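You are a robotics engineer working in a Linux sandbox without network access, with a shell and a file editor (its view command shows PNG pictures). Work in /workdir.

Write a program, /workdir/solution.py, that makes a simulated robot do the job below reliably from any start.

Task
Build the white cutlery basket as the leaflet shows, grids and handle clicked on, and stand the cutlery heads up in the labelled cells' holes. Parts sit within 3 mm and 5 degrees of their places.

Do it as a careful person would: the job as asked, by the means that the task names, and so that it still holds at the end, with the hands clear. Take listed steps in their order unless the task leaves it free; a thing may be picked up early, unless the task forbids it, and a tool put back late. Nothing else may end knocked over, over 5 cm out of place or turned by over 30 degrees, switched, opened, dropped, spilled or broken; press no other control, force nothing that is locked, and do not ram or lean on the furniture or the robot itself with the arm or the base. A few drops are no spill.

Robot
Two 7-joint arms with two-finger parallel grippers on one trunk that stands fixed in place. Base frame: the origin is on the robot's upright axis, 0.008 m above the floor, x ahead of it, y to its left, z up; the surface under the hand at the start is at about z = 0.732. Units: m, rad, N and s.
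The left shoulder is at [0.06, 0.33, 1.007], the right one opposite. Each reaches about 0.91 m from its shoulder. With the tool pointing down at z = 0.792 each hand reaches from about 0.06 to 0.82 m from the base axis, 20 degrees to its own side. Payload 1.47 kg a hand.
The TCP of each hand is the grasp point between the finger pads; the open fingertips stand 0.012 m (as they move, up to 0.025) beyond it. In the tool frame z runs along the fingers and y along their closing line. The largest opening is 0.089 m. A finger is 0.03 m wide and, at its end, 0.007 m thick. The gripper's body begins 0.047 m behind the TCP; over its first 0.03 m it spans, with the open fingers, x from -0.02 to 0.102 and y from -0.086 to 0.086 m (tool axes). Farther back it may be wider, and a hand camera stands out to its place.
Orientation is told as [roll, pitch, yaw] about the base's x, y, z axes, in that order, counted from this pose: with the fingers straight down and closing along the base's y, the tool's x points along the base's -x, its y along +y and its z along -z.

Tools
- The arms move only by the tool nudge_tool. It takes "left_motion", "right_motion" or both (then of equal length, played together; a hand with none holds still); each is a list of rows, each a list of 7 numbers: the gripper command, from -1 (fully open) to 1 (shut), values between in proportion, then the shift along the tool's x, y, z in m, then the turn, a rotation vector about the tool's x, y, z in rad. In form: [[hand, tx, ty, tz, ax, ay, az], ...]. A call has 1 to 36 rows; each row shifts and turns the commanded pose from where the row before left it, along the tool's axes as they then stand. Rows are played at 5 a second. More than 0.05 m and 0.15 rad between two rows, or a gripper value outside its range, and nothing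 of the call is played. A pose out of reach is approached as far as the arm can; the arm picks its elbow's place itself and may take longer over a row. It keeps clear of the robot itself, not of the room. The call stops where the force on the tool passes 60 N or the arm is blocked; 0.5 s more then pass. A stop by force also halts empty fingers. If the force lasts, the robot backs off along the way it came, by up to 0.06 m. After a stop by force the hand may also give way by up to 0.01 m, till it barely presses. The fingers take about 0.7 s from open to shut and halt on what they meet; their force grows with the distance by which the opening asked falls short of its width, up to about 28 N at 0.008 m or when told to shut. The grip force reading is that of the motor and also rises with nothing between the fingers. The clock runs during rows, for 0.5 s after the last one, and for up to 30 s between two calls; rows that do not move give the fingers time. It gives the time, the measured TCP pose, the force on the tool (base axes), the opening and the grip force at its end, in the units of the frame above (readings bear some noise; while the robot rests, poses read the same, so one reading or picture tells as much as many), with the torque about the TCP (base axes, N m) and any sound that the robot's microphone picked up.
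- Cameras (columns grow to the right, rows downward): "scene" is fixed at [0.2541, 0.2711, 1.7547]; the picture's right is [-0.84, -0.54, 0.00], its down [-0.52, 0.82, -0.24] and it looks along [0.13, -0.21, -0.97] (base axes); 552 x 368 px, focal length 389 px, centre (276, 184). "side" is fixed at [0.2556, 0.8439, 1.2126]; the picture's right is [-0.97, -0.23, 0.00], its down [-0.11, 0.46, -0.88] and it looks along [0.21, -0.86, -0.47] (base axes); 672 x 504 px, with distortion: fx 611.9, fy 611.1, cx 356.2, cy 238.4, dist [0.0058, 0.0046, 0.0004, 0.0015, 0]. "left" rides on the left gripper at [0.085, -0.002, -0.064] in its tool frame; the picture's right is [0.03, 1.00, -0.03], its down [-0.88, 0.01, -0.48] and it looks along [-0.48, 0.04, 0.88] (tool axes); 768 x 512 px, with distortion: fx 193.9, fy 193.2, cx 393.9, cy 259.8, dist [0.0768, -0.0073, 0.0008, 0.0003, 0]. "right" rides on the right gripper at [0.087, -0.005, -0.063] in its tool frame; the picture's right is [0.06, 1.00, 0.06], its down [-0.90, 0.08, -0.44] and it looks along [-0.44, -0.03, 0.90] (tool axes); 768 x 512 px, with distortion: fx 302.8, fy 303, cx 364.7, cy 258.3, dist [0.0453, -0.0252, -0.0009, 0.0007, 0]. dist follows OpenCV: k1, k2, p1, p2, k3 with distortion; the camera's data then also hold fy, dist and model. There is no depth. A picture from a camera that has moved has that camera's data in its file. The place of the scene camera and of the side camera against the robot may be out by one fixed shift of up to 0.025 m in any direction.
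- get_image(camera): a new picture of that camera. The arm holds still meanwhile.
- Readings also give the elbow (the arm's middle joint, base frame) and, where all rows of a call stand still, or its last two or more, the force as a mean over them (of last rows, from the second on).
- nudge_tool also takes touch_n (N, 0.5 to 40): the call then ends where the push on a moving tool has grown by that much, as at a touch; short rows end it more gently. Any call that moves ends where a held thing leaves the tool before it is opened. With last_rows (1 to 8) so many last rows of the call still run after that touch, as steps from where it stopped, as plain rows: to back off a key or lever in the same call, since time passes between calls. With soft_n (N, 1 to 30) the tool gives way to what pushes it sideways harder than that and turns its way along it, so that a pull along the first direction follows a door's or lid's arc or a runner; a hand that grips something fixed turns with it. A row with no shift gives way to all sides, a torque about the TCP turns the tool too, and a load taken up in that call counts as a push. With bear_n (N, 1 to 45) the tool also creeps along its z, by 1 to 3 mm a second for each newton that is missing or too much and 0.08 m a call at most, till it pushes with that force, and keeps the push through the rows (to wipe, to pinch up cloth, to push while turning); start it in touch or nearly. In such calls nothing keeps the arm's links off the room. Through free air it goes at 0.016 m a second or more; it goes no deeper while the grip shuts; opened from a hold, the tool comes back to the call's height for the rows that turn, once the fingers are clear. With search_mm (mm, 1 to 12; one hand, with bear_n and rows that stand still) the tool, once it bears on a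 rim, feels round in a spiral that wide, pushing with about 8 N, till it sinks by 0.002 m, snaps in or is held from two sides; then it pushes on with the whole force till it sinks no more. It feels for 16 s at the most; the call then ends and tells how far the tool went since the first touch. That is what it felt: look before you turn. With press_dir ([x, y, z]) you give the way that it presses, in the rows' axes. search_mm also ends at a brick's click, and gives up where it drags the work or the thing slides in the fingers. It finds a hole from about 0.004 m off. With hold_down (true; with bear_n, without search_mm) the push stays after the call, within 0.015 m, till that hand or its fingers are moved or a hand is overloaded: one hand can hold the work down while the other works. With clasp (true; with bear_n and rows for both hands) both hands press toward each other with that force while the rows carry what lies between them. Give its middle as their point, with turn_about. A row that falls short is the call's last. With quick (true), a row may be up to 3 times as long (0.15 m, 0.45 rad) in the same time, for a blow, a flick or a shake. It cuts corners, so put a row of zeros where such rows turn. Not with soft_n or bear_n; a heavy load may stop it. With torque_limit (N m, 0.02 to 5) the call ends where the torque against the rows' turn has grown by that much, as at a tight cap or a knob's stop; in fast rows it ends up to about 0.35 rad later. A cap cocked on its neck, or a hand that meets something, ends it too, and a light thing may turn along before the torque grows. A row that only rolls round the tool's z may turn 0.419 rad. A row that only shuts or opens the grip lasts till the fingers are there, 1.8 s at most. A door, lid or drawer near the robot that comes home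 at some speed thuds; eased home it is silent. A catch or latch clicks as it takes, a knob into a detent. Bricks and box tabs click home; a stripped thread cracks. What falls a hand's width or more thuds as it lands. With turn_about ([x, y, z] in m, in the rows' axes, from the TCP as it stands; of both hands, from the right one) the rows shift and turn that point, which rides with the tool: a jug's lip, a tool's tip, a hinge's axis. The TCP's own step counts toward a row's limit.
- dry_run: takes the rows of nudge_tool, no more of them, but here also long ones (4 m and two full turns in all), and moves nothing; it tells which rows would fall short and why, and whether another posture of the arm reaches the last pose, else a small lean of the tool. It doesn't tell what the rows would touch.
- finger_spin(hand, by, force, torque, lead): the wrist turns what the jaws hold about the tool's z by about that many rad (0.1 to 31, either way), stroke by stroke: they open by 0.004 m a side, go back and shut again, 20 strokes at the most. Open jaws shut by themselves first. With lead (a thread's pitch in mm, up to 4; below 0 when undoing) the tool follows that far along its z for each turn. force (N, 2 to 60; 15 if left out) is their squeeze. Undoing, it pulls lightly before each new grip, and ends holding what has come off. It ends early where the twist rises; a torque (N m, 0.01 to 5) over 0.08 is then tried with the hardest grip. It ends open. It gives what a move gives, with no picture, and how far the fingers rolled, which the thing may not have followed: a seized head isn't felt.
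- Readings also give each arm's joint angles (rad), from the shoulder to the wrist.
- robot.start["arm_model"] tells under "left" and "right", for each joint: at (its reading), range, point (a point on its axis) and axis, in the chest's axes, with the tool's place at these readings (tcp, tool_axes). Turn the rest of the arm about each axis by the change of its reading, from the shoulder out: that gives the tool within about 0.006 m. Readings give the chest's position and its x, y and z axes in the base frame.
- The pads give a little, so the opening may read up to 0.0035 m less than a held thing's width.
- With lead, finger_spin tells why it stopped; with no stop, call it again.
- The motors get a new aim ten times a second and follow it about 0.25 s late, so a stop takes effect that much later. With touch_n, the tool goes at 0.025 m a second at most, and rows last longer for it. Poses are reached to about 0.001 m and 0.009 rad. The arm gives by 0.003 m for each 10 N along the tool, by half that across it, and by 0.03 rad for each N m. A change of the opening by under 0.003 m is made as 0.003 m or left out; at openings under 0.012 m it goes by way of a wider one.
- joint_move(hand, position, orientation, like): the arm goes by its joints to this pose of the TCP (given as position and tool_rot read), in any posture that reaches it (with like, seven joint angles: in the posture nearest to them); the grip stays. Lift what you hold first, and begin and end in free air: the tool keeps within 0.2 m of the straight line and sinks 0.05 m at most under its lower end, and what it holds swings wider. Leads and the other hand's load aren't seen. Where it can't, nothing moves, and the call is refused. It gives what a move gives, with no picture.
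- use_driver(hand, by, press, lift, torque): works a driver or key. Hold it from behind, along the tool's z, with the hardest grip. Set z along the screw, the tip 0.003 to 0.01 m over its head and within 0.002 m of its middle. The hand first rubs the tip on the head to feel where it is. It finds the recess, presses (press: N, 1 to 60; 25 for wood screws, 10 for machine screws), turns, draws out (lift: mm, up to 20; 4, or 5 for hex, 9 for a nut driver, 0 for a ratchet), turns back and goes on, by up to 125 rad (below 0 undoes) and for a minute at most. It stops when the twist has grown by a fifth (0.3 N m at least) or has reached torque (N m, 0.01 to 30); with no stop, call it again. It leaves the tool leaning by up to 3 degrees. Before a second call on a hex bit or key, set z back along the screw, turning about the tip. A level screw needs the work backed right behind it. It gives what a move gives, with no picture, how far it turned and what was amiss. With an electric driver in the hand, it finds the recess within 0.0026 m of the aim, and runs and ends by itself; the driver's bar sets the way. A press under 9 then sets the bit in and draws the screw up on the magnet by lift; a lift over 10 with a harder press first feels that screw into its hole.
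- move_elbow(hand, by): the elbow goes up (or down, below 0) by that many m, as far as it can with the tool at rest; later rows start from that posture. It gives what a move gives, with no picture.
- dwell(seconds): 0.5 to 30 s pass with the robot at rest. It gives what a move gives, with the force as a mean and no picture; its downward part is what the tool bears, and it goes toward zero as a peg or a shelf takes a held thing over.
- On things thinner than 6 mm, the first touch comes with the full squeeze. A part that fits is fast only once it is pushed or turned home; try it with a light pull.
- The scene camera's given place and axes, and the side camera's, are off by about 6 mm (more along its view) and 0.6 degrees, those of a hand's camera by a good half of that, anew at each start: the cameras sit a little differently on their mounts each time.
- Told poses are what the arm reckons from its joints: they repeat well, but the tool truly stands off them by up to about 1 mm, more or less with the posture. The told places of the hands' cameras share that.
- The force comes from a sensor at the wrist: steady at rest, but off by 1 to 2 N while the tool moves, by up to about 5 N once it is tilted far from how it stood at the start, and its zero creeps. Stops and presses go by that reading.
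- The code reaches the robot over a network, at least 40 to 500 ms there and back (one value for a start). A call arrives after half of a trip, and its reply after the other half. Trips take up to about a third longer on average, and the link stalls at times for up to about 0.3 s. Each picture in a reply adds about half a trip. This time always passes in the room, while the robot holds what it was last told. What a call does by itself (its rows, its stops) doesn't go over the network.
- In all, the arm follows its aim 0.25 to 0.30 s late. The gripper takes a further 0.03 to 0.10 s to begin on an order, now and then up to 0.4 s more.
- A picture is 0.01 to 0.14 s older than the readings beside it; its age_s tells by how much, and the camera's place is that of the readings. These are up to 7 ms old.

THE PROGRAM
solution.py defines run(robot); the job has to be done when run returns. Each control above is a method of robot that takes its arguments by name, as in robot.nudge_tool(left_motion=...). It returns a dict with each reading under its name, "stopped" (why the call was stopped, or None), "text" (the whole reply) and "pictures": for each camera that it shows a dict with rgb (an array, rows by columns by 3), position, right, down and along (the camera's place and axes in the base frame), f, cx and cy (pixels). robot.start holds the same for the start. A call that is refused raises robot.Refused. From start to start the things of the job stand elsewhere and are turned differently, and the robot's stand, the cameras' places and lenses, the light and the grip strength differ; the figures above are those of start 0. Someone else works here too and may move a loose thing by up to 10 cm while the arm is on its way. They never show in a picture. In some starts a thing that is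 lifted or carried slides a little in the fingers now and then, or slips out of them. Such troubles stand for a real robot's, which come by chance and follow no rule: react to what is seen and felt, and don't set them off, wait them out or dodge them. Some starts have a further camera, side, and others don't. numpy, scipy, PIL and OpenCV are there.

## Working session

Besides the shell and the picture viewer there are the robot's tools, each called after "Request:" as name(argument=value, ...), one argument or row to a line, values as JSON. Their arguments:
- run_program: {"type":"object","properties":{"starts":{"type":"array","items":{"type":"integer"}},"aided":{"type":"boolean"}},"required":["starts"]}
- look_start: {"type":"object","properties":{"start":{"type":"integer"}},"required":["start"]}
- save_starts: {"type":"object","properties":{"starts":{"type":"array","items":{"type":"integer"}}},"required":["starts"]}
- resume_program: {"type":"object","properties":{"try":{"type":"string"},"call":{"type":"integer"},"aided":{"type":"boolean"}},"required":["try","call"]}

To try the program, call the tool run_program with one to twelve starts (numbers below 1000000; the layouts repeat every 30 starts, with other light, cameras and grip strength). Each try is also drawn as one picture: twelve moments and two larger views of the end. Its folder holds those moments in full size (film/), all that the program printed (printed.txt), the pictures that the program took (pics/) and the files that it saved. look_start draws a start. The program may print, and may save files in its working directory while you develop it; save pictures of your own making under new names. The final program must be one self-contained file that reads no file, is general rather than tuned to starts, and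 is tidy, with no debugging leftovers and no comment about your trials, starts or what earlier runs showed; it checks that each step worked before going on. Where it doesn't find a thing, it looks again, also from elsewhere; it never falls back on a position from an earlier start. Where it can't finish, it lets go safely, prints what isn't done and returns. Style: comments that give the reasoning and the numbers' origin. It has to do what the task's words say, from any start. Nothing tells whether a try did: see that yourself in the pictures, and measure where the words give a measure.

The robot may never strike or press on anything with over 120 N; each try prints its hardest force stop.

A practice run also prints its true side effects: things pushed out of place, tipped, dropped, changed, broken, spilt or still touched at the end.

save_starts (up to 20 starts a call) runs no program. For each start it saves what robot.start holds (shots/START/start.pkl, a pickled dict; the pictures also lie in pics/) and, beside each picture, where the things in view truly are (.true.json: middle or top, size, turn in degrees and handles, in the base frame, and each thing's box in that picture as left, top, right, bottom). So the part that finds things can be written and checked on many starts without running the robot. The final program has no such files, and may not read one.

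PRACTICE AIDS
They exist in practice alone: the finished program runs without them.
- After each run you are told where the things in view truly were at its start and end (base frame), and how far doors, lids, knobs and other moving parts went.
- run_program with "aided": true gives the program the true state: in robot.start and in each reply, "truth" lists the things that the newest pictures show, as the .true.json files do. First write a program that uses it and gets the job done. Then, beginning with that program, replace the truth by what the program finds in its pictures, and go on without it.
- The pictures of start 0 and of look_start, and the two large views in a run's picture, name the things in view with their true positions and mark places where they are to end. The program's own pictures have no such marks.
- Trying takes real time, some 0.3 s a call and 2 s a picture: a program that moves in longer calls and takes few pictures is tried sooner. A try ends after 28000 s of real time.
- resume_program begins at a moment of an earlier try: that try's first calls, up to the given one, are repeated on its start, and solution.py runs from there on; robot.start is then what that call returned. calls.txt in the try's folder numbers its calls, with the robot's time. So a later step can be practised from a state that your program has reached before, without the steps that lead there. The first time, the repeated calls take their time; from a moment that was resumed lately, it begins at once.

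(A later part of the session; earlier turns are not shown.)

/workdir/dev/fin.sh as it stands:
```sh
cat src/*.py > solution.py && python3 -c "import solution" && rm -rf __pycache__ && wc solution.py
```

```bash
cd /workdir && bash dev/fin.sh && awk 'length>120' solution.py; grep -n -i -E "start [0-9]|trial|earlier|run[s]? [0-9]|debug|truth|open\(|pickle|print\(" solution.py; python3 - <<'E'
import ast,re,collections
s=open('solution.py').read(); t=ast.parse(s); w=collections.Counter(re.findall(r'\w+',s))
for n in ast.walk(t):
    if isinstance(n,(ast.FunctionDef,ast.ClassDef)) and w[n.name]<2: print('unused',n.name)
    if isinstance(n,ast.Name) and isinstance(n.ctx,ast.Store) and w[n.id]<2: print('unused var',n.id,n.lineno)
    if isinstance(n,ast.alias) and w[(n.asname or n.name).split('.')[0]]<2: print('import',n.name)
E
sed -n 1,60p solution.py; cat src/g_arm.py
```

```text
  2280  15016 117923 solution.py
976:        Most trials stand as the part was laid out; the others lie on another face or are tilted
987:        # Only the best trial in each 15 mm square goes on, so that no single part crowds out the rest.
2267:            print(f"Trying again: {trouble}.")
2280:    print(f"Not done: {'; '.join(flaws)}." if flaws else "The basket is built and the cutlery stands in it.")
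unused run
"""Builds the cutlery basket and stands the cutlery in it.

The leaflet's order is: two dividers, three grids, the handle, then forks, spoons and teaspoons.

1. Both hand cameras survey the board. The basket's rim gives its pose, the size of the kit and the
   cameras' true seats; the parts are found by their colours and measured by their outlines.
2. For each place in turn, the hand and the grip are chosen that can take a part there without
   touching anything else. The part is looked at again as the hand comes down, in case it was moved.
3. Over its place, the part is measured against the basket, with the other hand's camera watching from
   the side, and then felt in. Grids and handle are pressed till they click, and cutlery is stood
   upright with its head along the basket.
4. Each step is checked by sight, touch or sound. A part that is lost is sought anew and tried again.

Lengths are in m and angles in rad, except in the models, which are given in mm.
"""

import collections
import contextlib
import copy
import functools
import itertools
import warnings

import cv2
import numpy as np
from numpy.linalg import inv
from scipy.spatial.transform import Rotation

MM = 0.001
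EX, EY, EZ = np.eye(3)


class Trouble(Exception):
    """A step did not work; the message says what was seen or felt."""


# ----------------------------------------------------------------------------------------------
# Poses (4 x 4 matrices)
# ----------------------------------------------------------------------------------------------

def rot(vector):
    """Rotation matrix (or a stack of them) of a rotation vector."""
    return Rotation.from_rotvec(vector).as_matrix()


def rotvec(matrix):
    return Rotation.from_matrix(matrix[..., :3, :3]).as_rotvec()


def pose(place=(0, 0, 0), axes=np.eye(3)):
    T = np.eye(4)
    T[:3, :3], T[:3, 3] = axes, place
    return T


def shift(x=0.0, y=0.0, z=0.0):
    return pose((x, y, z))


def raised(T, height):


# ----------------------------------------------------------------------------------------------
# Driving one arm
# ----------------------------------------------------------------------------------------------

ZERO_AXES = np.diag([-1.0, 1.0, -1.0])  # the tool's axes at roll = pitch = yaw = 0


class Arm:
    """One arm with its hand camera and the part that it holds (`held` is its pose in tool axes).

    Rows count from the commanded pose, not from the measured one, so that is kept in `aim`.
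    """

    def __init__(self, robot, name):
        self.robot, self.name = robot, name
        self.linkage = Linkage(robot.start["arm_model"][name], np.array(robot.start["chest position"]))
        self.camera = Camera()
        self.part = self.held = self.width = None
        self.heard_snap = self.parking = False
        self._note(robot.start)
        self.aim, self.asked_gap = self.tool, self.gap
        self.mount = inv(self.tool) @ told_place(robot.start["pictures"][name])

    def _note(self, reply):
        def reading(key):
            return np.array(reply[f"{self.name}_{key}"], float)

        axes = Rotation.from_euler("xyz", reading("tool_rot")).as_matrix() @ ZERO_AXES
        self.tool, self.joints = pose(reading("position"), axes), reading("joint angles")
        self.force, self.gap = reading("ft_force"), float(reading("finger_gap"))
        self.heard_snap |= any(sound in str(reply.get("heard")) for sound in ("snap", "click"))
        if self.part:
            self.part.T = self.tool @ self.held

    def _check_load(self):
        # The pads give by under 1 mm on these parts; on nothing, they go on shutting.
        if self.part and self.gap < self.width - 0.0025:
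            name, self.part = self.part.kind.name, None
            raise Trouble(f"the {name} left the {self.name} hand")

    def bodies(self, T=None):
        """The hand and its load as (shape, pose) pairs, with the tool at T or where it is."""
        T = self.tool if T is None else T
        return [(hand_shape(self.gap), T), *(self.part.bodies(T @ self.held) if self.part else ())]

    def move(self, *path, speed=0.2, **options):
        """Go along straight lines through the poses; False if the arm was stopped or fell short.

        Rows are played at 5 a second; the speed also holds for the wrist, 0.3 m behind the TCP.
        Two still rows at the end give a mean force.
        """
        poses = []
        for A, B in zip([self.aim, *path], path):
            distance, angle = apart(A, B)
            count = max(1, int(np.ceil(max(distance, 0.3 * angle) * 5 / speed)))
            poses += [between(A, B, (i + 1) / count) for i in range(count)]
        poses += 2 * poses[-1:]
        return all(self._play(poses[first:first + 36], options) for first in range(0, len(poses), 36))

    def _play(self, poses, options):
        """One call. The robot takes rows to four decimals, so each row makes up for the rounding so far."""
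        command, rows, aims = float(np.clip(1 - 2 * self.asked_gap / WIDEST, -1, 1)), [], [self.aim]
        for T in poses:
            step = inv(aims[-1]) @ T
            rows.append(np.round([*step[:3, 3], *rotvec(step)], 4).tolist())
            aims.append(aims[-1] @ nudged(rows[-1]))
        reply = self.robot.nudge_tool(**{f"{self.name}_motion": [[command, *row] for row in rows]}, **options)
        self._note(reply)
        # The arm gives by up to 1 mm a newton. Farther off, it has halted at its reach or near the robot itself.
        arrived = not reply["stopped"] and apart(aims[-1], self.tool)[0] < 0.01 + 2 * MM * norm(self.force)
        self.aim = aims[-1] if arrived else self.tool
        if "on the row's line" in (reply["stopped"] or ""):
            self.aim = min((between(A, B, s) for A, B in itertools.pairwise(aims) for s in np.linspace(0, 1, 21)),
                           key=lambda T: apart(T, self.tool) @ np.array([1, 0.1]))
        self._check_load()
        return arrived

    def feel(self, *path, force=4.0, speed=0.025):
        """Move until a touch; the force reading is off by up to 2 N on the way."""
        return self.move(*path, speed=speed, touch_n=force)

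    def press(self, point, lowest, free):
        """Push the point (in tool axes) down till a snap is heard; False if none was.

        `free` is the force reading before the touch. At long reach the arm gives by up to 1 mm a
        newton, partly sideways, which would tip the basket. So each step steers the point back over
        its place and yields to the side force.
        """
        start = apply(self.tool, point)
        for _ in range(20):
            here, push = apply(self.tool, point), self.force - free
            if self.heard_snap or here[2] < lowest or push[2] > 25:
                break
            aside = (start - here + 0.15 * MM * push) * [1, 1, 0]
            self.move(pose(aside - 3 * MM * EZ) @ self.aim, speed=0.015)
        # Push fits take up to 42 N. An arm left pushing that hard counts as blocked, so the rest is
        # done in strokes that come back within the call.
        give = (self.aim - self.tool)[:3, 3] / max(push[2], 25)
        for force in (35, 42, 50, 56):
            if not self.heard_snap and apply(self.tool, point)[2] > lowest and (self.force - free)[2] > 15:
                self.move(*3 * [pose(give * (force - push[2])) @ self.aim], self.aim, speed=0.02)
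        self.move(self.tool, speed=0.03)
        return self.heard_snap

    def set_gap(self, gap):
        if gap != self.asked_gap:
            self.asked_gap = gap
            self.move(self.aim, self.aim)

    def swing(self, T, joints):
        """Go to T by the joints, ending in this posture; False if the robot refuses or is stopped.

        Only the straight way between two postures is known to be free. On a long move the robot may
        take a way of its own, up to 0.2 m aside, so the way is cut into steps of at most 0.7 rad.
        """
        postures = np.linspace(self.joints, joints, int(norm(joints - self.joints) / 0.7) + 2)
        steps = zip([*self.linkage.forward(postures)[0][:-1], T], postures)
        try:
            for before, step in itertools.pairwise(steps):
                if not self._joint_move(*step):
                    self._joint_move(*before)  # back from what it has met
                    return False
            return True
        except self.robot.Refused:
            return False
        finally:
            self._note(self.robot.dwell(seconds=0.5))  # the arm follows its aim 0.3 s late

    def _joint_move(self, T, joints):
        with warnings.catch_warnings(action="ignore"):  # a level tool has no unique angles; any will do
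            angles = Rotation.from_matrix(T[:3, :3] @ ZERO_AXES).as_euler("xyz")
        reply = self.robot.joint_move(hand=self.name, position=T[:3, 3].tolist(),
                                      orientation=angles.tolist(), like=joints.tolist())
        self._note(reply)
        self.aim = self.tool if reply["stopped"] else T
        self._check_load()
        return not reply["stopped"]
```

```bash
cd /workdir && cat src/h_rig.py src/i_plan.py
```

```text
# ----------------------------------------------------------------------------------------------
# Moving both arms among the things
# ----------------------------------------------------------------------------------------------

TRAVEL_HEIGHT = 0.115  # over the board: above any loose part, wherever it may have been put
SIGHT_LEAN = 0.305     # the cameras' freest line of sight is this far from the fingers' direction

Stance = collections.namedtuple("Stance", "T joints cost")


def cheapest(options, complete):
    """The best of (cost, option) pairs. complete(option) is slow and gives None or (more cost, result)."""
    best_cost, best, in_vain = np.inf, None, 0
    for cost, option in sorted(options, key=lambda pair: pair[0]):
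        if cost >= best_cost - 0.3 - 0.03 * in_vain:  # the longer the search, the more it has to promise
            break
        found, in_vain = complete(option), in_vain + 1
        if found and cost + found[0] < best_cost:
            best_cost, best, in_vain = cost + found[0], found[1], 0
    return best


def cramp(T):
    """How far the wrist, 0.3 m behind the TCP, comes into the room of the mast and the other upper arm."""
    return max(0.0, 0.21 - apply(T, -0.3 * EZ)[0])


class Space:
    """Clearance from the room, from (shape, pose) pairs and from arms given as (arm, joints)."""

    def __init__(self, scene, bodies, arms=()):
        self.scene, self.back = scene, scene and scene.free_depth()
        self.points = np.vstack([np.full((1, 3), 9.0)] + [apply(T, shape.skin) for shape, T in bodies])
        self.radii = np.zeros(len(self.points))
        for arm, joints in arms:
            _, balls, radii = arm.linkage.forward(joints)
            self.points, self.radii = np.vstack([self.points, balls[0]]), np.append(self.radii, radii)

    def room(self, points):
        """Distance from the top, the wall beyond the table's right end and the leaflet behind the board."""
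        if not self.scene:
            return points[..., 1] + 0.49
        x, y, z = np.moveaxis(apply(inv(self.scene.basket), points), -1, 0)
        leaflet = np.maximum(0.8 * (self.back + 0.72 * z - x), np.maximum(abs(y) - 0.3, z - 0.27))
        return np.minimum(self.scene.over_top(points), np.minimum(y + 0.63, leaflet))

    def apart_from(self, bodies):
        """The bodies' distance from the things, up to 0.1 m."""
        gaps = []
        for shape, T in bodies:
            points = apply(inv(T), self.points)
            near = np.all((points > shape.skin.min(0) - 0.1) & (points < shape.skin.max(0) + 0.1), axis=1)
            gaps.append(np.min(shape.distance(points[near]) - self.radii[near], initial=0.1))
        return min(gaps)

    def gap(self, bodies):
        return min(self.apart_from(bodies), *(self.room(apply(T, shape.skin)).min() for shape, T in bodies))

    def link_gap(self, arm, joints):
        _, (balls,), radii = arm.linkage.forward(joints)
        return min((norm(balls[:, None] - self.points) - self.radii - radii[:, None]).min(),
                   (self.room(balls) - radii).min())

    def stance(self, arm, T, near=None):
        """The best free posture that reaches T, or the one that follows on from `near`; else None."""
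        linkage = arm.linkage
        q = linkage.inverse(T)
        if not len(q):
            return None
        _, balls, radii = linkage.forward(q)
        room = (self.room(balls) - radii).min(1)
        slack = np.minimum(q - linkage.low, linkage.high - q).min(1)
        # Best is an untwisted arm with its elbow up and bent, off the trunk, the wall and its joint limits.
        x, y, z = balls[:, 0].T
        cost = (0.5 * abs(q[:, 2]) + 5 * (q[:, 5] < 0) + 2 * (abs(q[:, 0]) > 2)
                + 2 * ramp(z - linkage.shoulder[2], 0.1, -0.05) + 2 * ramp(q[:, 3], 1.15, 0.6)
                + 5 * ((x < 0) & (abs(y) < 0.21)) + 2 * ramp(room, 0.05, 0) + 2 * ramp(slack, 0.35, 0.1))
        order = cost + 0.15 * norm(q - arm.joints) if near is None else norm(q - near) + 0.3 * cost
        for i in np.argsort(order + 99 * (room < 0.005))[:40:8]:
            if self.link_gap(arm, q[i]) > 0.005 and (near is None or abs(q[i] - near).max() < 0.9):
                return Stance(T, q[i], cost[i])
        return None


class Rig:
    """Both arms. Long ways go by the joints, so that the elbows' places are chosen here."""

    def __init__(self, robot):
        self.left, self.right = self.arms = Arm(robot, "left"), Arm(robot, "right")
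        self.scene = None

    def other(self, arm):
        return self.right if arm is self.left else self.left

    def space(self, arm):
        other = self.other(arm)
        things = self.scene.bodies(arm.part) if self.scene else []
        return Space(self.scene, things + other.bodies(), [(other, other.joints)])

    def height(self, arm, T):
        """How high the lowest point of the hand and its load would be over the board."""
        lowest = min(apply(place, shape.skin)[:, 2].min() for shape, place in arm.bodies(T))
        return lowest - self.scene.basket[2, 3] if self.scene else np.inf

    def picture(self, arm):
        picture = arm.robot.get_image(camera=arm.name)["pictures"][arm.name]
        return View(picture, arm.camera, arm.tool, [(hand_shape(a.gap, 2.0, a is not arm), a.tool) for a in self.arms])

    def _ways_out(self, arm, stance, space):
        """Stances in free air that a straight line joins to this one, with their distances."""
        T, ways = stance.T, []
        up = EZ * max(0.0, TRAVEL_HEIGHT - self.height(arm, T))
        home, tight = unit((arm.linkage.shoulder - T[:3, 3]) * [1, 1, 0]), space.gap(arm.bodies(T))
        steps = [0 * EZ] + [d * way for d in (0.04, 0.09, 0.16) for way in (-T[:3, 2], EZ, unit(EZ + home), home)]
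        for step in np.unique(np.round(steps, 2), axis=0):
            out = pose(up + step) @ T
            shares = np.linspace(1, 0, int(norm(up + step) / 0.015) + 1, endpoint=False)
            if all(space.gap(arm.bodies(between(T, out, s))) > min(tight - MM, 0.003 + 0.01 * s) for s in shares):
                way = space.stance(arm, out, stance.joints)
                if way:
                    ways.append(way._replace(cost=norm(step) + 0.02 * way.cost + 30 * cramp(out)))
        return ways

    def _swing_is_free(self, arm, start, end, space):
        q = np.linspace(start, end, int(abs(end - start).max() / 0.07) + 3)
        return all(self.height(arm, T) > TRAVEL_HEIGHT - 0.008 and space.gap(arm.bodies(T)) > 0.01
                   and space.link_gap(arm, joints) > 0 for T, joints in zip(arm.linkage.forward(q)[0][1:], q[1:]))

    def _over_basket(self, arm, start, end):
        """How far a swing carries the load over the basket or behind it."""
        if not arm.part:
            return 0.0
        tools = arm.linkage.forward(np.linspace(start.joints, end.joints, 20))[0]
        places = (inv(self.scene.basket) @ tools @ arm.held @ pose(arm.part.kind.middle))[:, :2, 3]
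        return norm(np.diff(places, axis=0)) @ ((places[1:, 0] > -0.06) & (abs(places[1:, 1]) < 0.16))

    def _routes(self, arm, stance, refused):
        """Stances with free swings between them: direct ones, and as a last resort with a turning point.

        Loads go along the basket's front where they can: no finger could fetch a part out of a cell.
        """
        def ways_out(stance):
            return [way for way in self._ways_out(arm, stance, space) if all(apart(way.T, T)[0] > MM for T in refused)]

        space, linkage, random = self.space(arm), arm.linkage, np.random.default_rng(0)
        pairs = sorted(itertools.product(ways_out(Stance(arm.aim, arm.joints, 0)), ways_out(stance)),
                       key=lambda pair: pair[0].cost + pair[1].cost + 2 * self._over_basket(arm, *pair))
        yield from (pair for pair in pairs if self._swing_is_free(arm, pair[0].joints, pair[1].joints, space))
        if not any(map(self.is_parked, self.arms)):
            return
        for (start, end), spread in zip(itertools.cycle(pairs), np.linspace(0.2, 0.8, 600)):
            via = np.clip(random.normal((start.joints + end.joints) / 2, spread), linkage.low + 0.3, linkage.high - 0.3)
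            if all(self._swing_is_free(arm, via, joints, space) for joints in (start.joints, end.joints)):
                yield start, Stance(linkage.forward(via)[0][0], via, 0), end

    def travel_over(self, arm, stance, has_right_of_way=True):
        """Swing to free air next to the stance, from where a straight line leads to it."""
        refused = []
        while len(refused) < 4 and (route := next(self._routes(arm, stance, refused), None)):
            start, *stops = route
            if apart(arm.aim, start.T)[0] > MM and not arm.move(start.T):
                refused.append(start.T)
            elif all(arm.swing(stop.T, stop.joints) for stop in stops):
                return
            else:
                refused.append(stops[-1].T)
        if not has_right_of_way or self.is_parked(self.other(arm)):
            raise Trouble(f"no free way for the {arm.name} hand")
        self.park(self.other(arm))
        self.travel_over(arm, stance)

    def make_room(self, arm, stance, T, gap):
        """Park the other arm if it is near this hand's way from the stance to T."""
        other = self.other(arm)
        space = Space(None, other.bodies(), [(other, other.joints)])
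        hands = [(hand_shape(gap), between(stance.T, T, share)) for share in (0, 0.5, 1)]
        if min(space.gap(hands), space.link_gap(arm, stance.joints)) < 0.02 and not self.is_parked(other):
            self.park(other)

    def travel(self, arm, stance, has_right_of_way=True):
        self.travel_over(arm, stance, has_right_of_way)
        if apart(arm.aim, stance.T)[0] > MM and not arm.move(stance.T, speed=0.1):
            raise Trouble(f"the {arm.name} hand was stopped on its way in")

    @staticmethod
    def park_pose(arm):
        return hand_pose(arm.linkage.shoulder * [1, 0.9, 1] + [0.33, 0.05, 0.08], 0, SIGHT_LEAN)

    def is_parked(self, arm):
        return arm.parking or apart(arm.tool, self.park_pose(arm))[0] < 0.01

    def park(self, arm):
        stance = self.space(arm).stance(arm, self.park_pose(arm))
        if not stance:
            raise Trouble(f"no room to park the {arm.name} hand")
        arm.parking = True
        try:
            self.travel(arm, stance)
        finally:
            arm.parking = False

    def vantage(self, arm, points, azimuth, tilt, distance, space, blinds):
        """A stance from which the camera sees the points past the blinds, about as asked.

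        The line of sight is tilted from straight down toward the azimuth, which is in the basket's axes.
        """
        def cost(aside, steeper, farther, heading):
            return abs(aside) + abs(steeper) + 2 * (farther - 1) + 0.3 * abs(heading)

        def complete(option):
            aside, steeper, farther, heading = option
            swing = rot((tilt + steeper) * rot(EZ * (yaw + azimuth + aside)) @ -EY)
            eye = points.mean(0) + swing @ EZ * distance * farther
            axes = swing @ hand_pose(eye, heading, SIGHT_LEAN)[:3, :3]
            T = pose(eye - axes @ arm.mount[:3, 3], axes)
            if cramp(T) or self.height(arm, T) < TRAVEL_HEIGHT or space.gap(arm.bodies(T)) < 0.025:
                return None
            stance = space.stance(arm, T)
            hidden = np.any([s.hides(apply(inv(B), points), apply(inv(B), eye)) for s, B in blinds], axis=0)
            return stance and (0.3 * stance.cost + 3 * np.mean(hidden), stance)

        yaw = rotvec(self.scene.basket)[2]
        options = itertools.product((0, 0.25, -0.25, 0.5, -0.5, 0.9, -0.9), (0, 0.2, -0.2, 0.4, -0.4, 0.7),
                                    (1, 1.2, 1.5), (0, 0.7, -0.7, 1.5, -1.5))
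        return cheapest(((cost(*option), option) for option in options), complete)

    def face(self, arm, points, sight):
        """Turn the camera on the points from about this (azimuth, tilt, distance); False if it can't be."""
        stance = self.vantage(arm, points, *sight, self.space(arm), self.other(arm).bodies())
        with contextlib.suppress(Trouble):
            if stance:
                self.travel(arm, stance)
                return True
        return False

    def look(self, arm, points, sights):
        return [self.picture(arm) for sight in sights if self.face(arm, points, sight)]


# ----------------------------------------------------------------------------------------------
# Choosing the hand and the grip
# ----------------------------------------------------------------------------------------------

HOVER = 0.014    # a carried part first stops this far over its goal, as it may have slid in the fingers
STANDOFF = 0.04  # this far from its grip the open hand is clear of the part

# A place and the poses that lead into it, in the basket's axes. A part meets nothing above `mouth`
# and is let go at most `fall` over the place.
Goal = collections.namedtuple("Goal", "place entry mouth fall")
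Pick = collections.namedtuple("Pick", "part twin stance way opening")
Put = collections.namedtuple("Put", "goal stance height way opening")
Plan = collections.namedtuple("Plan", "arm grip pick put")


def way_out(space, arm, stance, gap):
    """The clearer of two ways for the open hand to come or go, with its clearance and end stance."""
    ways = [(0.0, None, None)]
    for way in (-stance.T[:3, 2], EZ)[:2 if stance.T[2, 2] < -0.3 else 1]:
        poses = [pose(way * d) @ stance.T for d in np.linspace(0, STANDOFF, 4)]
        out = space.stance(arm, poses[-1], stance.joints)
        if out:
            ways.append((min(space.gap([(hand_shape(gap), T)]) for T in poses), way, out))
    return max(ways, key=lambda way: min(way[0], 0.006))


def plan_pick(space, arm, part, twin, grip):
    """The cost and the details of taking the part with this grip, or None."""
    T = part.T @ twin @ grip.T
    stance = space.stance(arm, T)
    fits = stance and space.gap([(hand_shape(grip.width), T)]) >= 0
    if not fits or not space.stance(arm, raised(T, 0.12), stance.joints):
        return None
    for spare, need in ((0.028, 0.006), (0.016, 0.004), (0.01, 0.002), (0.006, 0.0003)):
        opening = min(grip.width + spare, WIDEST)
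        clearance, way, out = way_out(space, arm, stance, opening)
        if clearance > need:
            return stance.cost + 3 * ramp(need, 0.004, 0), Pick(part, twin, out, way, opening)
    return None


def plan_put(space, arm, goal, grip):
    """The cost and the details of bringing a part in this grip to the goal, or None."""
    def is_clear(height, opening):
        return space.gap([(hand_shape(gap), raised(T, height)) for gap in (grip.width, opening)]) > 0.5 * MM

    T = space.scene.basket @ goal.place @ grip.T
    hover = space.stance(arm, raised(T, goal.mouth + HOVER))
    if not hover or not space.stance(arm, raised(hover.T, 0.04), hover.joints):
        return None
    for step in (space.scene.basket @ step @ grip.T for step in goal.entry):
        if space.gap([(hand_shape(grip.width), step)]) < 0 or not space.stance(arm, step, hover.joints):
            return None
    for opening in (opening for opening in grip.releases if is_clear(goal.fall, opening)):
        heights = np.arange(0, goal.mouth + HOVER, 0.002)[::-1]
        height = min(itertools.takewhile(lambda height: is_clear(height, opening), heights), default=np.inf)
        height += MM * (height > 0)  # something is in the way there, so keep a margin
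        if low := height <= goal.fall and space.stance(arm, raised(T, height), hover.joints):
            clearance, way, _ = way_out(space, arm, low, opening)
            if clearance > 0:
                return max(hover.cost, low.cost) + 25 * height, Put(goal, hover, height, way, opening)
    return None


def plan_transfer(rig, parts, goals, failed):
    """The best plan that takes one of the parts to one of the goals; plans like failed ones cost more."""
    def complete(option):
        arm, part, twin, grip = option
        pick = plan_pick(spaces[part], arm, part, twin, grip)
        puts = filter(None, (plan_put(spaces[part], arm, goal, grip) for goal in goals))
        put = pick and min(itertools.islice(puts, 2), key=lambda put: put[0], default=None)
        return put and (pick[0] + put[0], Plan(arm, grip, pick[1], put[1]))

    def cost(option):
        arm, part, _, grip = option
        across = ramp(part.middle[1] * np.sign(arm.linkage.shoulder[1]), 0.05, -0.15)
        # The part that is hardest to reach goes first, while the nearest seats are still free.
        handy = ramp(norm(part.middle - arm.linkage.shoulder), 0.68, 0.55) * (part.kind.name == "grid")
        alike = sum(plan.arm is arm and apart(plan.grip.T, grip.T)[1] < 0.15 for plan in failed)
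        return grip.cost + 5 * across + 3 * handy + 1.5 * alike

    spaces = {part: Space(rig.scene, rig.scene.bodies(part)) for part in parts}
    options = [(arm, part, twin, grip) for arm in rig.arms for part in parts for twin in part.kind.twins[::2]
               for grip in part.kind.grips if (part.T @ twin @ grip.T)[2, 2] < 0.15]
    return cheapest(((cost(option), option) for option in options), complete)


def plan_finish(rig, part, place, mouth, failed=()):
    """The best (arm, grip, stance over it) for the last touch to a part in its place, or None."""
    def cost(grip):
        # A finger that brushes a neighbouring head turns it, and those stand up to 2 mm off their places.
        clearance = space.gap([(hand_shape(gap), rig.scene.basket @ place @ grip.T) for gap in {0, grip.width}])
        return grip.cost + 6 * ramp(clearance, 0.006, 0.001) + sum(grip is other for other in failed)

    def complete(option):
        arm, grip = option
        put = plan_put(space, arm, Goal(place, [], mouth, 0), grip)
        return put and (put[0], (arm, grip, put[1].stance))

    space = Space(rig.scene, rig.scene.bodies(part))
    grips = [(cost(grip), grip) for grip in part.kind.finishes]
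    return cheapest(((price, (arm, grip)) for price, grip in grips for arm in rig.arms), complete)


def plan_drag(rig, part):
    """The best (arm, stance over it, shift) for shut fingers to draw a lying part into the open, or None."""
    def steps(way):
        return [pose(way * share) for share in np.linspace(0, 1, 20)]

    def price(way):
        rooms = [space.apart_from(part.bodies(step @ part.T)) for step in steps(way)]
        level = np.ptp([scene.over_top(apply(step, top), border=-0.01) for step in steps(way)]) < MM
        free = level and min(rooms) > min(rooms[0] - MM, 0.003) and rooms[-1] > rooms[0] + 0.01
        return 5 * ramp(rooms[-1], 0.06, 0) + 5 * norm(way) + 5 * way[0] if free else np.inf

    def complete(option):
        arm, T, way = option
        over = space.stance(arm, raised(T, HOVER))
        free = over and all(space.gap([(hand_shape(0), step @ T)]) > 0.002 for step in steps(way)[::3])
        end = free and space.stance(arm, pose(way) @ T, over.joints)
        return end and (max(over.cost, end.cost), (arm, over, way))

    scene, space = rig.scene, Space(rig.scene, rig.scene.bodies(part))
    top = np.append(part.middle[:2], apply(part.T, part.kind.shape.skin)[:, 2].max())
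    if scene.over_top(top) > 0.025:
        return None
    ways = [rot(EZ * angle) @ scene.basket[:3, 0] * length
            for angle in np.arange(8) * np.pi / 4 for length in (0.03, 0.06, 0.12, 0.2)]
    presses = [(abs(lean), hand_pose(top, heading, lean) @ shift(0.015 * np.sign(lean), 0, -fingertip(0)))
               for heading in (0, 1.5, -1.5) for lean in LEANS[:9]]
    return cheapest(((cost + lean, (arm, T, way)) for cost, way in zip(map(price, ways), ways)
                     for lean, T in presses for arm in rig.arms), complete)


def lay_bys(scene, part, rest):
    """Goals on the board's front half with room for the part and the fingers, handiest first."""
    kind, space, goals = part.kind, Space(scene, scene.bodies(part)), []
    for x, y, quarter in itertools.product((-125, -155), sorted(range(-80, 321, 40), key=abs), (0, 2, 1, 3)):
        axes = rot(EZ * quarter * np.pi / 2) @ rest
        T = pose(np.array([x, y, 0]) * scene.unit, axes) @ pose(-kind.shape.skin.mean(0))
        T = raised(T, -apply(T, kind.shape.skin)[:, 2].min())
        distance, angle = apart(part.T, scene.basket @ T)
        helps = angle > 0.5 or distance > 0.03 and rest is kind.rests[0]
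        if helps and space.apart_from(part.bodies(scene.basket @ T)) > 0.02:
            goals.append(Goal(T, [], 0.01, 0.007))
    return goals[:12]
```

```bash
cd /workdir && sed -i 's/Most trials stand as/Most samples stand as/; s/Only the best trial in each/Only the best sample in each/' src/f_scene.py && bash dev/fin.sh && awk 'length>120' solution.py; md5sum solution.py; cp solution.py old/final_v1.py
```

```text
  2280  15016 117925 solution.py
4bd99cc343cadf68c3e0203c8c72ab60  solution.py
```

Request:
run_program(
  starts=[1000,1001,1002,1003,1004,1005,1006,1007,1008,1009],
)

```text
start 1000: the program ran to its end; ended at 1421 s after 876 calls; force stops 0; side effects: none; picture: runs/056_start1000/film.png
truly, at the start (base frame, m): grey divider middle [0.519, 0.19, 0.786], turned -94.0 degrees; grey divider middle [0.516, 0.146, 0.786], turned -94.0 degrees; blue fork middle [0.476, -0.198, 0.764], turned -94.0 degrees; blue fork middle [0.467, -0.309, 0.764], turned -94.0 degrees; red spoon middle [0.463, -0.345, 0.764], turned -94.0 degrees; red spoon middle [0.471, -0.235, 0.764], turned -94.0 degrees; yellow teaspoon middle [0.443, -0.269, 0.764], turned -94.0 degrees; yellow teaspoon middle [0.445, -0.381, 0.764], turned -94.0 degrees; teal grid middle [0.396, 0.272, 0.756], turned -139.0 degrees; teal grid middle [0.417, 0.103, 0.756], turned 124.0 degrees; teal grid middle [0.508, 0.329, 0.756], turned -114.0 degrees; teal handle middle [0.625, 0.213, 0.797], turned 116.0 degrees; white cutlery basket middle [0.548, -0.033, 0.789], turned -94.0 degrees; cutlery basket board middle [0.502, -0.03, 0.752], turned -94.0 degrees
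truly, at the end (base frame, m): grey divider middle [0.538, -0.076, 0.79], turned 86.0 degrees; grey divider middle [0.545, 0.01, 0.79], turned -94.0 degrees; blue fork middle [0.55, 0.073, 0.845], turned -94.0 degrees; blue fork middle [0.548, 0.031, 0.845], turned -94.0 degrees; red spoon middle [0.539, -0.054, 0.843], turned -95.0 degrees; red spoon middle [0.542, -0.012, 0.843], turned -94.0 degrees; yellow teaspoon middle [0.532, -0.141, 0.828], turned -94.0 degrees; yellow teaspoon middle [0.536, -0.097, 0.828], turned -94.0 degrees; teal grid middle [0.542, -0.033, 0.833], turned 86.0 degrees; teal grid middle [0.535, -0.119, 0.833], turned 86.0 degrees; teal grid middle [0.548, 0.052, 0.833], turned -94.0 degrees; teal handle middle [0.575, -0.036, 0.845], turned -94.0 degrees; white cutlery basket middle [0.549, -0.034, 0.789], turned -94.0 degrees; cutlery basket board middle [0.502, -0.03, 0.752], turned -94.0 degrees
The basket is built and the cutlery stands in it.

start 1001: the program ran to its end; ended at 1403 s after 845 calls; force stops 0; side effects: none; picture: runs/056_start1001/film.png
truly, at the start (base frame, m): grey divider middle [0.44, 0.363, 0.795], turned -85.0 degrees; grey divider middle [0.444, 0.319, 0.795], turned -85.0 degrees; blue fork middle [0.461, -0.035, 0.772], turned -85.0 degrees; blue fork middle [0.471, -0.148, 0.772], turned -85.0 degrees; red spoon middle [0.472, -0.186, 0.772], turned -85.0 degrees; red spoon middle [0.462, -0.073, 0.772], turned -85.0 degrees; yellow teaspoon middle [0.433, -0.111, 0.77], turned -85.0 degrees; yellow teaspoon middle [0.46, -0.224, 0.772], turned -85.0 degrees; teal grid middle [0.327, 0.494, 0.764], turned 131.0 degrees; teal grid middle [0.302, 0.285, 0.764], turned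 -83.0 degrees; teal grid middle [0.46, 0.433, 0.764], turned -9.0 degrees; teal handle middle [0.563, 0.407, 0.806], turned -118.0 degrees; white cutlery basket middle [0.506, 0.143, 0.797], turned -85.0 degrees; cutlery basket board middle [0.459, 0.139, 0.76], turned -85.0 degrees; basket leaflet middle [0.764, 0.115, 0.876], turned -79.0 degrees
truly, at the end (base frame, m): grey divider middle [0.495, 0.186, 0.799], turned -85.0 degrees; grey divider middle [0.503, 0.099, 0.799], turned 95.0 degrees; blue fork middle [0.494, 0.209, 0.855], turned -85.0 degrees; blue fork middle [0.491, 0.251, 0.855], turned -85.0 degrees; red spoon middle [0.5, 0.123, 0.853], turned -85.0 degrees; red spoon middle [0.497, 0.164, 0.853], turned -85.0 degrees; yellow teaspoon middle [0.508, 0.034, 0.837], turned -85.0 degrees; yellow teaspoon middle [0.504, 0.075, 0.837], turned -85.0 degrees; teal grid middle [0.499, 0.143, 0.842], turned -85.0 degrees; teal grid middle [0.507, 0.055, 0.842], turned -85.0 degrees; teal grid middle [0.492, 0.23, 0.842], turned 95.0 degrees; teal handle middle [0.533, 0.146, 0.855], turned 95.0 degrees; white cutlery basket middle [0.507, 0.143, 0.797], turned -85.0 degrees; cutlery basket board middle [0.459, 0.139, 0.76], turned -85.0 degrees
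Trying again: the divider left the left hand.
Trying again: the grid is no longer where it was.
The basket is built and the cutlery stands in it.

start 1002: the program ran to its end; ended at 1213 s after 755 calls; force stops 0; side effects: none; picture: runs/056_start1002/film.png
truly, at the start (base frame, m): grey divider middle [0.583, 0.19, 0.778], turned -86.0 degrees; grey divider middle [0.571, 0.145, 0.778], turned -86.0 degrees; blue fork middle [0.596, -0.182, 0.758], turned -86.0 degrees; blue fork middle [0.603, -0.287, 0.758], turned -86.0 degrees; red spoon middle [0.603, -0.322, 0.758], turned -86.0 degrees; red spoon middle [0.596, -0.217, 0.758], turned -86.0 degrees; yellow teaspoon middle [0.584, -0.253, 0.758], turned -86.0 degrees; yellow teaspoon middle [0.591, -0.359, 0.758], turned -86.0 degrees; teal grid middle [0.462, 0.025, 0.75], turned -99.0 degrees; teal grid middle [0.452, 0.298, 0.75], turned -52.0 degrees; teal grid middle [0.584, 0.333, 0.75], turned 124.0 degrees; teal handle middle [0.674, 0.223, 0.789], turned 151.0 degrees; white cutlery basket middle [0.641, -0.016, 0.781], turned -86.0 degrees; cutlery basket board middle [0.597, -0.019, 0.746], turned -86.0 degrees
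truly, at the end (base frame, m): grey divider middle [0.631, 0.024, 0.782], turned -86.0 degrees; grey divider middle [0.637, -0.058, 0.782], turned -86.0 degrees; blue fork middle [0.632, 0.045, 0.834], turned -86.0 degrees; blue fork middle [0.628, 0.084, 0.834], turned -86.0 degrees; red spoon middle [0.635, -0.037, 0.832], turned -86.0 degrees; red spoon middle [0.633, 0.003, 0.832], turned -86.0 degrees; yellow teaspoon middle [0.641, -0.119, 0.818], turned -86.0 degrees; yellow teaspoon middle [0.638, -0.081, 0.818], turned -86.0 degrees; teal grid middle [0.64, -0.099, 0.823], turned -86.0 degrees; teal grid middle [0.635, -0.017, 0.823], turned -86.0 degrees; teal grid middle [0.629, 0.065, 0.823], turned 94.0 degrees; teal handle middle [0.666, -0.015, 0.834], turned 94.0 degrees
The basket is built and the cutlery stands in it.

start 1003: the program ran to its end; ended at 1392 s after 876 calls; force stops 0; side effects: none; picture: runs/056_start1003/film.png
truly, at the start (base frame, m): grey divider middle [0.636, 0.145, 0.791], turned -93.0 degrees; grey divider middle [0.634, 0.102, 0.791], turned -93.0 degrees; blue fork middle [0.606, -0.232, 0.77], turned -93.0 degrees; blue fork middle [0.601, -0.339, 0.77], turned -93.0 degrees; red spoon middle [0.598, -0.375, 0.77], turned -93.0 degrees; red spoon middle [0.603, -0.268, 0.77], turned -93.0 degrees; yellow teaspoon middle [0.587, -0.303, 0.77], turned -93.0 degrees; yellow teaspoon middle [0.582, -0.41, 0.77], turned -93.0 degrees; teal grid middle [0.51, 0.146, 0.762], turned 139.0 degrees; teal grid middle [0.651, 0.328, 0.753], turned 167.0 degrees; teal grid middle [0.642, 0.232, 0.762], turned 116.0 degrees; teal handle middle [0.734, 0.206, 0.802], turned 45.0 degrees; white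 cutlery basket middle [0.671, -0.07, 0.793], turned -93.0 degrees; cutlery basket board middle [0.626, -0.068, 0.758], turned -93.0 degrees
truly, at the end (base frame, m): grey divider middle [0.662, -0.112, 0.795], turned -93.0 degrees; grey divider middle [0.666, -0.029, 0.795], turned -93.0 degrees; blue fork middle [0.67, 0.034, 0.848], turned -92.0 degrees; blue fork middle [0.668, -0.007, 0.848], turned -92.0 degrees; red spoon middle [0.664, -0.05, 0.846], turned -92.0 degrees; red spoon middle [0.663, -0.089, 0.846], turned -93.0 degrees; yellow teaspoon middle [0.66, -0.175, 0.831], turned -93.0 degrees; yellow teaspoon middle [0.662, -0.133, 0.831], turned -93.0 degrees; teal grid middle [0.661, -0.154, 0.836], turned 87.0 degrees; teal grid middle [0.668, 0.013, 0.836], turned 88.0 degrees; teal grid middle [0.664, -0.07, 0.836], turned 87.0 degrees; teal handle middle [0.696, -0.072, 0.848], turned -92.0 degrees; white cutlery basket middle [0.671, -0.071, 0.793], turned -93.0 degrees; cutlery basket board middle [0.626, -0.068, 0.758], turned -93.0 degrees
Trying again: the hand met something on its way to the grid.
The basket is built and the cutlery stands in it.

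start 1004: the program ran to its end; ended at 1298 s after 832 calls; force stops 0; side effects: none; picture: runs/056_start1004/film.png
truly, at the start (base frame, m): grey divider middle [0.609, 0.168, 0.799], turned -80.0 degrees; grey divider middle [0.617, 0.126, 0.799], turned -80.0 degrees; blue fork middle [0.662, -0.21, 0.778], turned -80.0 degrees; blue fork middle [0.681, -0.317, 0.778], turned -80.0 degrees; red spoon middle [0.685, -0.352, 0.778], turned -80.0 degrees; red spoon middle [0.666, -0.246, 0.778], turned -80.0 degrees; yellow teaspoon middle [0.658, -0.284, 0.778], turned -80.0 degrees; yellow teaspoon middle [0.677, -0.39, 0.778], turned -80.0 degrees; teal grid middle [0.503, 0.01, 0.77], turned -91.0 degrees; teal grid middle [0.444, 0.267, 0.77], turned -26.0 degrees; teal grid middle [0.598, 0.283, 0.77], turned 6.0 degrees; teal handle middle [0.716, 0.218, 0.81], turned -71.0 degrees; cutlery basket board middle [0.646, -0.044, 0.766], turned -80.0 degrees; white cutlery basket middle [0.691, -0.036, 0.801], turned -80.0 degrees
truly, at the end (base frame, m): grey divider middle [0.691, -0.079, 0.803], turned -80.0 degrees; grey divider middle [0.676, 0.004, 0.803], turned -80.0 degrees; blue fork middle [0.666, 0.065, 0.857], turned -80.0 degrees; blue fork middle [0.674, 0.026, 0.857], turned -80.0 degrees; red spoon middle [0.681, -0.017, 0.855], turned -79.0 degrees; red spoon middle [0.687, -0.058, 0.855], turned -80.0 degrees; yellow teaspoon middle [0.694, -0.102, 0.84], turned -81.0 degrees; yellow teaspoon middle [0.702, -0.141, 0.84], turned -81.0 degrees; teal grid middle [0.683, -0.038, 0.845], turned 100.0 degrees; teal grid middle [0.698, -0.12, 0.845], turned 99.0 degrees; teal grid middle [0.669, 0.045, 0.845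], turned 100.0 degrees; teal handle middle [0.715, -0.032, 0.857], turned -80.0 degrees
The basket is built and the cutlery stands in it.

start 1005: the program ran to its end; ended at 1329 s after 790 calls; force stops 0; side effects: none; picture: runs/056_start1005/film.png
truly, at the start (base frame, m): grey divider middle [0.53, 0.212, 0.789], turned -95.0 degrees; grey divider middle [0.526, 0.17, 0.789], turned -95.0 degrees; blue fork middle [0.484, -0.161, 0.768], turned -95.0 degrees; blue fork middle [0.474, -0.267, 0.768], turned -95.0 degrees; red spoon middle [0.469, -0.302, 0.768], turned -95.0 degrees; red spoon middle [0.479, -0.196, 0.768], turned -95.0 degrees; yellow teaspoon middle [0.452, -0.229, 0.768], turned -96.0 degrees; yellow teaspoon middle [0.452, -0.337, 0.768], turned -95.0 degrees; teal grid middle [0.371, 0.257, 0.756], turned -91.0 degrees; teal grid middle [0.381, 0.157, 0.76], turned -60.0 degrees; teal grid middle [0.554, 0.31, 0.76], turned -69.0 degrees; teal handle middle [0.641, 0.229, 0.8], turned -163.0 degrees; white cutlery basket middle [0.555, -0.003, 0.791], turned -95.0 degrees; cutlery basket board middle [0.511, 0.001, 0.756], turned -95.0 degrees
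truly, at the end (base frame, m): grey divider middle [0.545, -0.044, 0.793], turned 85.0 degrees; grey divider middle [0.552, 0.039, 0.793], turned 85.0 degrees; blue fork middle [0.555, 0.059, 0.845], turned -95.0 degrees; blue fork middle [0.559, 0.098, 0.845], turned -95.0 degrees; red spoon middle [0.546, -0.023, 0.844], turned -95.0 degrees; red spoon middle [0.55, 0.017, 0.844], turned -95.0 degrees; yellow teaspoon middle [0.54, -0.104, 0.829], turned -95.0 degrees; yellow teaspoon middle [0.543, -0.066, 0.829], turned -95.0 degrees; teal grid middle [0.541, -0.085, 0.834], turned 85.0 degrees; teal grid middle [0.556, 0.079, 0.834], turned -95.0 degrees; teal grid middle [0.549, -0.003, 0.834], turned -95.0 degrees; teal handle middle [0.581, -0.006, 0.845], turned -95.0 degrees; white cutlery basket middle [0.556, -0.004, 0.791], turned -95.0 degrees; cutlery basket board middle [0.511, 0.001, 0.756], turned -95.0 degrees
Trying again: the grid is no longer where it was.
The basket is built and the cutlery stands in it.

start 1006: the program ran to its end; ended at 1297 s after 828 calls; force stops 0; side effects: none; picture: runs/056_start1006/film.png
truly, at the start (base frame, m): grey divider middle [0.551, 0.175, 0.784], turned -101.0 degrees; grey divider middle [0.538, 0.145, 0.784], turned -104.0 degrees; blue fork middle [0.467, -0.187, 0.764], turned -101.0 degrees; blue fork middle [0.446, -0.29, 0.764], turned -101.0 degrees; red spoon middle [0.437, -0.324, 0.764], turned -101.0 degrees; red spoon middle [0.458, -0.221, 0.764], turned -101.0 degrees; yellow teaspoon middle [0.428, -0.25, 0.764], turned -101.0 degrees; yellow teaspoon middle [0.416, -0.356, 0.764], turned -101.0 degrees; teal grid middle [0.428, 0.27, 0.756], turned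 61.0 degrees; teal grid middle [0.455, 0.102, 0.756], turned -153.0 degrees; teal grid middle [0.566, 0.333, 0.753], turned -14.0 degrees; teal handle middle [0.664, 0.222, 0.795], turned -93.0 degrees; white cutlery basket middle [0.553, -0.039, 0.787], turned -101.0 degrees; cutlery basket board middle [0.51, -0.03, 0.752], turned -101.0 degrees; basket leaflet middle [0.832, -0.1, 0.869], turned -84.0 degrees
truly, at the end (base frame, m): grey divider middle [0.539, -0.078, 0.788], turned -101.0 degrees; grey divider middle [0.555, 0.002, 0.788], turned 79.0 degrees; blue fork middle [0.559, 0.023, 0.84], turned -101.0 degrees; blue fork middle [0.567, 0.062, 0.84], turned -101.0 degrees; red spoon middle [0.55, -0.018, 0.838], turned -101.0 degrees; red spoon middle [0.543, -0.057, 0.838], turned -101.0 degrees; yellow teaspoon middle [0.535, -0.098, 0.824], turned -101.0 degrees; yellow teaspoon middle [0.527, -0.136, 0.824], turned -101.0 degrees; teal grid middle [0.563, 0.043, 0.829], turned -101.0 degrees; teal grid middle [0.547, -0.037, 0.829], turned 79.0 degrees; teal grid middle [0.531, -0.118, 0.829], turned 79.0 degrees; teal handle middle [0.578, -0.044, 0.84], turned -101.0 degrees; white cutlery basket middle [0.554, -0.039, 0.787], turned -101.0 degrees; cutlery basket board middle [0.51, -0.031, 0.752], turned -101.0 degrees
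The basket is built and the cutlery stands in it.

start 1007: the program ran to its end; ended at 1226 s after 780 calls; force stops 0; side effects: none; picture: runs/056_start1007/film.png
truly, at the start (base frame, m): grey divider middle [0.412, 0.223, 0.779], turned -89.0 degrees; grey divider middle [0.413, 0.181, 0.779], turned -89.0 degrees; blue fork middle [0.408, -0.155, 0.758], turned -89.0 degrees; blue fork middle [0.41, -0.262, 0.758], turned -89.0 degrees; red spoon middle [0.409, -0.298, 0.758], turned -89.0 degrees; red spoon middle [0.407, -0.191, 0.758], turned -89.0 degrees; yellow teaspoon middle [0.393, -0.227, 0.758], turned -89.0 degrees; yellow teaspoon middle [0.381, -0.346, 0.758], turned -82.0 degrees; teal grid middle [0.273, 0.362, 0.75], turned -23.0 degrees; teal grid middle [0.298, 0.079, 0.75], turned -80.0 degrees; teal grid middle [0.435, 0.361, 0.75], turned -35.0 degrees; teal handle middle [0.5, 0.288, 0.79], turned 4.0 degrees; white cutlery basket middle [0.462, 0.012, 0.782], turned -89.0 degrees; cutlery basket board middle [0.417, 0.011, 0.746], turned -89.0 degrees; basket leaflet middle [0.73, 0.043, 0.863], turned -85.0 degrees
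truly, at the end (base frame, m): grey divider middle [0.456, -0.031, 0.783], turned 91.0 degrees; grey divider middle [0.455, 0.053, 0.783], turned 91.0 degrees; blue fork middle [0.453, 0.075, 0.836], turned -89.0 degrees; blue fork middle [0.454, 0.115, 0.836], turned -88.0 degrees; red spoon middle [0.456, -0.009, 0.834], turned -89.0 degrees; red spoon middle [0.455, 0.032, 0.834], turned -89.0 degrees; yellow teaspoon middle [0.457, -0.093, 0.82], turned -89.0 degrees; yellow teaspoon middle [0.457, -0.052, 0.82], turned -88.0 degrees; teal grid middle [0.457, -0.072, 0.825], turned -89.0 degrees; teal grid middle [0.453, 0.095, 0.825], turned 91.0 degrees; teal grid middle [0.455, 0.011, 0.825], turned -89.0 degrees; teal handle middle [0.488, 0.012, 0.836], turned 92.0 degrees; white cutlery basket middle [0.462, 0.012, 0.782], turned -89.0 degrees; cutlery basket board middle [0.417, 0.011, 0.746], turned -89.0 degrees
The basket is built and the cutlery stands in it.

start 1008: the program ran to its end; ended at 1383 s after 865 calls; force stops 0; side effects: none; picture: runs/056_start1008/film.png
truly, at the start (base frame, m): grey divider middle [0.639, 0.189, 0.786], turned -104.0 degrees; grey divider middle [0.629, 0.147, 0.786], turned -104.0 degrees; blue fork middle [0.535, -0.18, 0.765], turned -104.0 degrees; blue fork middle [0.509, -0.285, 0.765], turned -104.0 degrees; red spoon middle [0.499, -0.32, 0.765], turned -104.0 degrees; red spoon middle [0.525, -0.214, 0.765], turned -104.0 degrees; yellow teaspoon middle [0.502, -0.246, 0.765], turned -104.0 degrees; yellow teaspoon middle [0.476, -0.351, 0.765], turned -104.0 degrees; teal grid middle [0.568, 0.312, 0.756], turned -48.0 degrees; teal grid middle [0.474, 0.148, 0.756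], turned 1.0 degrees; teal grid middle [0.69, 0.34, 0.756], turned -36.0 degrees; teal handle middle [0.76, 0.235, 0.797], turned 170.0 degrees; white cutlery basket middle [0.632, -0.031, 0.788], turned -104.0 degrees; cutlery basket board middle [0.588, -0.021, 0.753], turned -104.0 degrees
truly, at the end (base frame, m): grey divider middle [0.615, -0.07, 0.79], turned -104.0 degrees; grey divider middle [0.635, 0.012, 0.79], turned -104.0 degrees; blue fork middle [0.652, 0.072, 0.844], turned -104.0 degrees; blue fork middle [0.642, 0.033, 0.844], turned -104.0 degrees; red spoon middle [0.62, -0.049, 0.842], turned -104.0 degrees; red spoon middle [0.63, -0.009, 0.842], turned -104.0 degrees; yellow teaspoon middle [0.61, -0.094, 0.827], turned -104.0 degrees; yellow teaspoon middle [0.6, -0.13, 0.827], turned -104.0 degrees; teal grid middle [0.625, -0.029, 0.832], turned 76.0 degrees; teal grid middle [0.605, -0.111, 0.832], turned 76.0 degrees; teal grid middle [0.645, 0.053, 0.832], turned 76.0 degrees; teal handle middle [0.657, -0.037, 0.844], turned 76.0 degrees; white cutlery basket middle [0.632, -0.031, 0.788], turned -104.0 degrees
The basket is built and the cutlery stands in it.

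start 1009: the program ran to its end; ended at 1440 s after 871 calls; force stops 0; side effects: none; picture: runs/056_start1009/film.png
truly, at the start (base frame, m): grey divider middle [0.409, 0.254, 0.786], turned -83.0 degrees; grey divider middle [0.414, 0.211, 0.786], turned -83.0 degrees; blue fork middle [0.44, -0.131, 0.765], turned -83.0 degrees; blue fork middle [0.452, -0.24, 0.765], turned -83.0 degrees; red spoon middle [0.455, -0.276, 0.765], turned -83.0 degrees; red spoon middle [0.442, -0.167, 0.765], turned -83.0 degrees; yellow teaspoon middle [0.431, -0.205, 0.765], turned -83.0 degrees; yellow teaspoon middle [0.444, -0.314, 0.765], turned -83.0 degrees; teal grid middle [0.273, 0.352, 0.757], turned -85.0 degrees; teal grid middle [0.295, 0.174, 0.757], turned -80.0 degrees; teal grid middle [0.409, 0.316, 0.757], turned -153.0 degrees; teal handle middle [0.505, 0.306, 0.797], turned -97.0 degrees; white cutlery basket middle [0.479, 0.043, 0.789], turned -83.0 degrees; cutlery basket board middle [0.434, 0.038, 0.753], turned -83.0 degrees; basket leaflet middle [0.762, 0.071, 0.869], turned -80.0 degrees
truly, at the end (base frame, m): grey divider middle [0.468, 0.083, 0.79], turned -83.0 degrees; grey divider middle [0.478, -0.001, 0.79], turned -83.0 degrees; blue fork middle [0.467, 0.106, 0.845], turned -83.0 degrees; blue fork middle [0.462, 0.148, 0.845], turned -83.0 degrees; red spoon middle [0.474, 0.021, 0.843], turned -83.0 degrees; red spoon middle [0.47, 0.062, 0.843], turned -83.0 degrees; yellow teaspoon middle [0.48, -0.025, 0.828], turned -83.0 degrees; yellow teaspoon middle [0.485, -0.065, 0.828], turned -84.0 degrees; teal grid middle [0.483, -0.043, 0.833], turned -84.0 degrees; teal grid middle [0.473, 0.042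, 0.833], turned 96.0 degrees; teal grid middle [0.463, 0.126, 0.833], turned 97.0 degrees; teal handle middle [0.506, 0.045, 0.845], turned -83.0 degrees; white cutlery basket middle [0.48, 0.042, 0.789], turned -83.0 degrees; cutlery basket board middle [0.434, 0.037, 0.753], turned -83.0 degrees
The basket is built and the cutlery stands in it.
```

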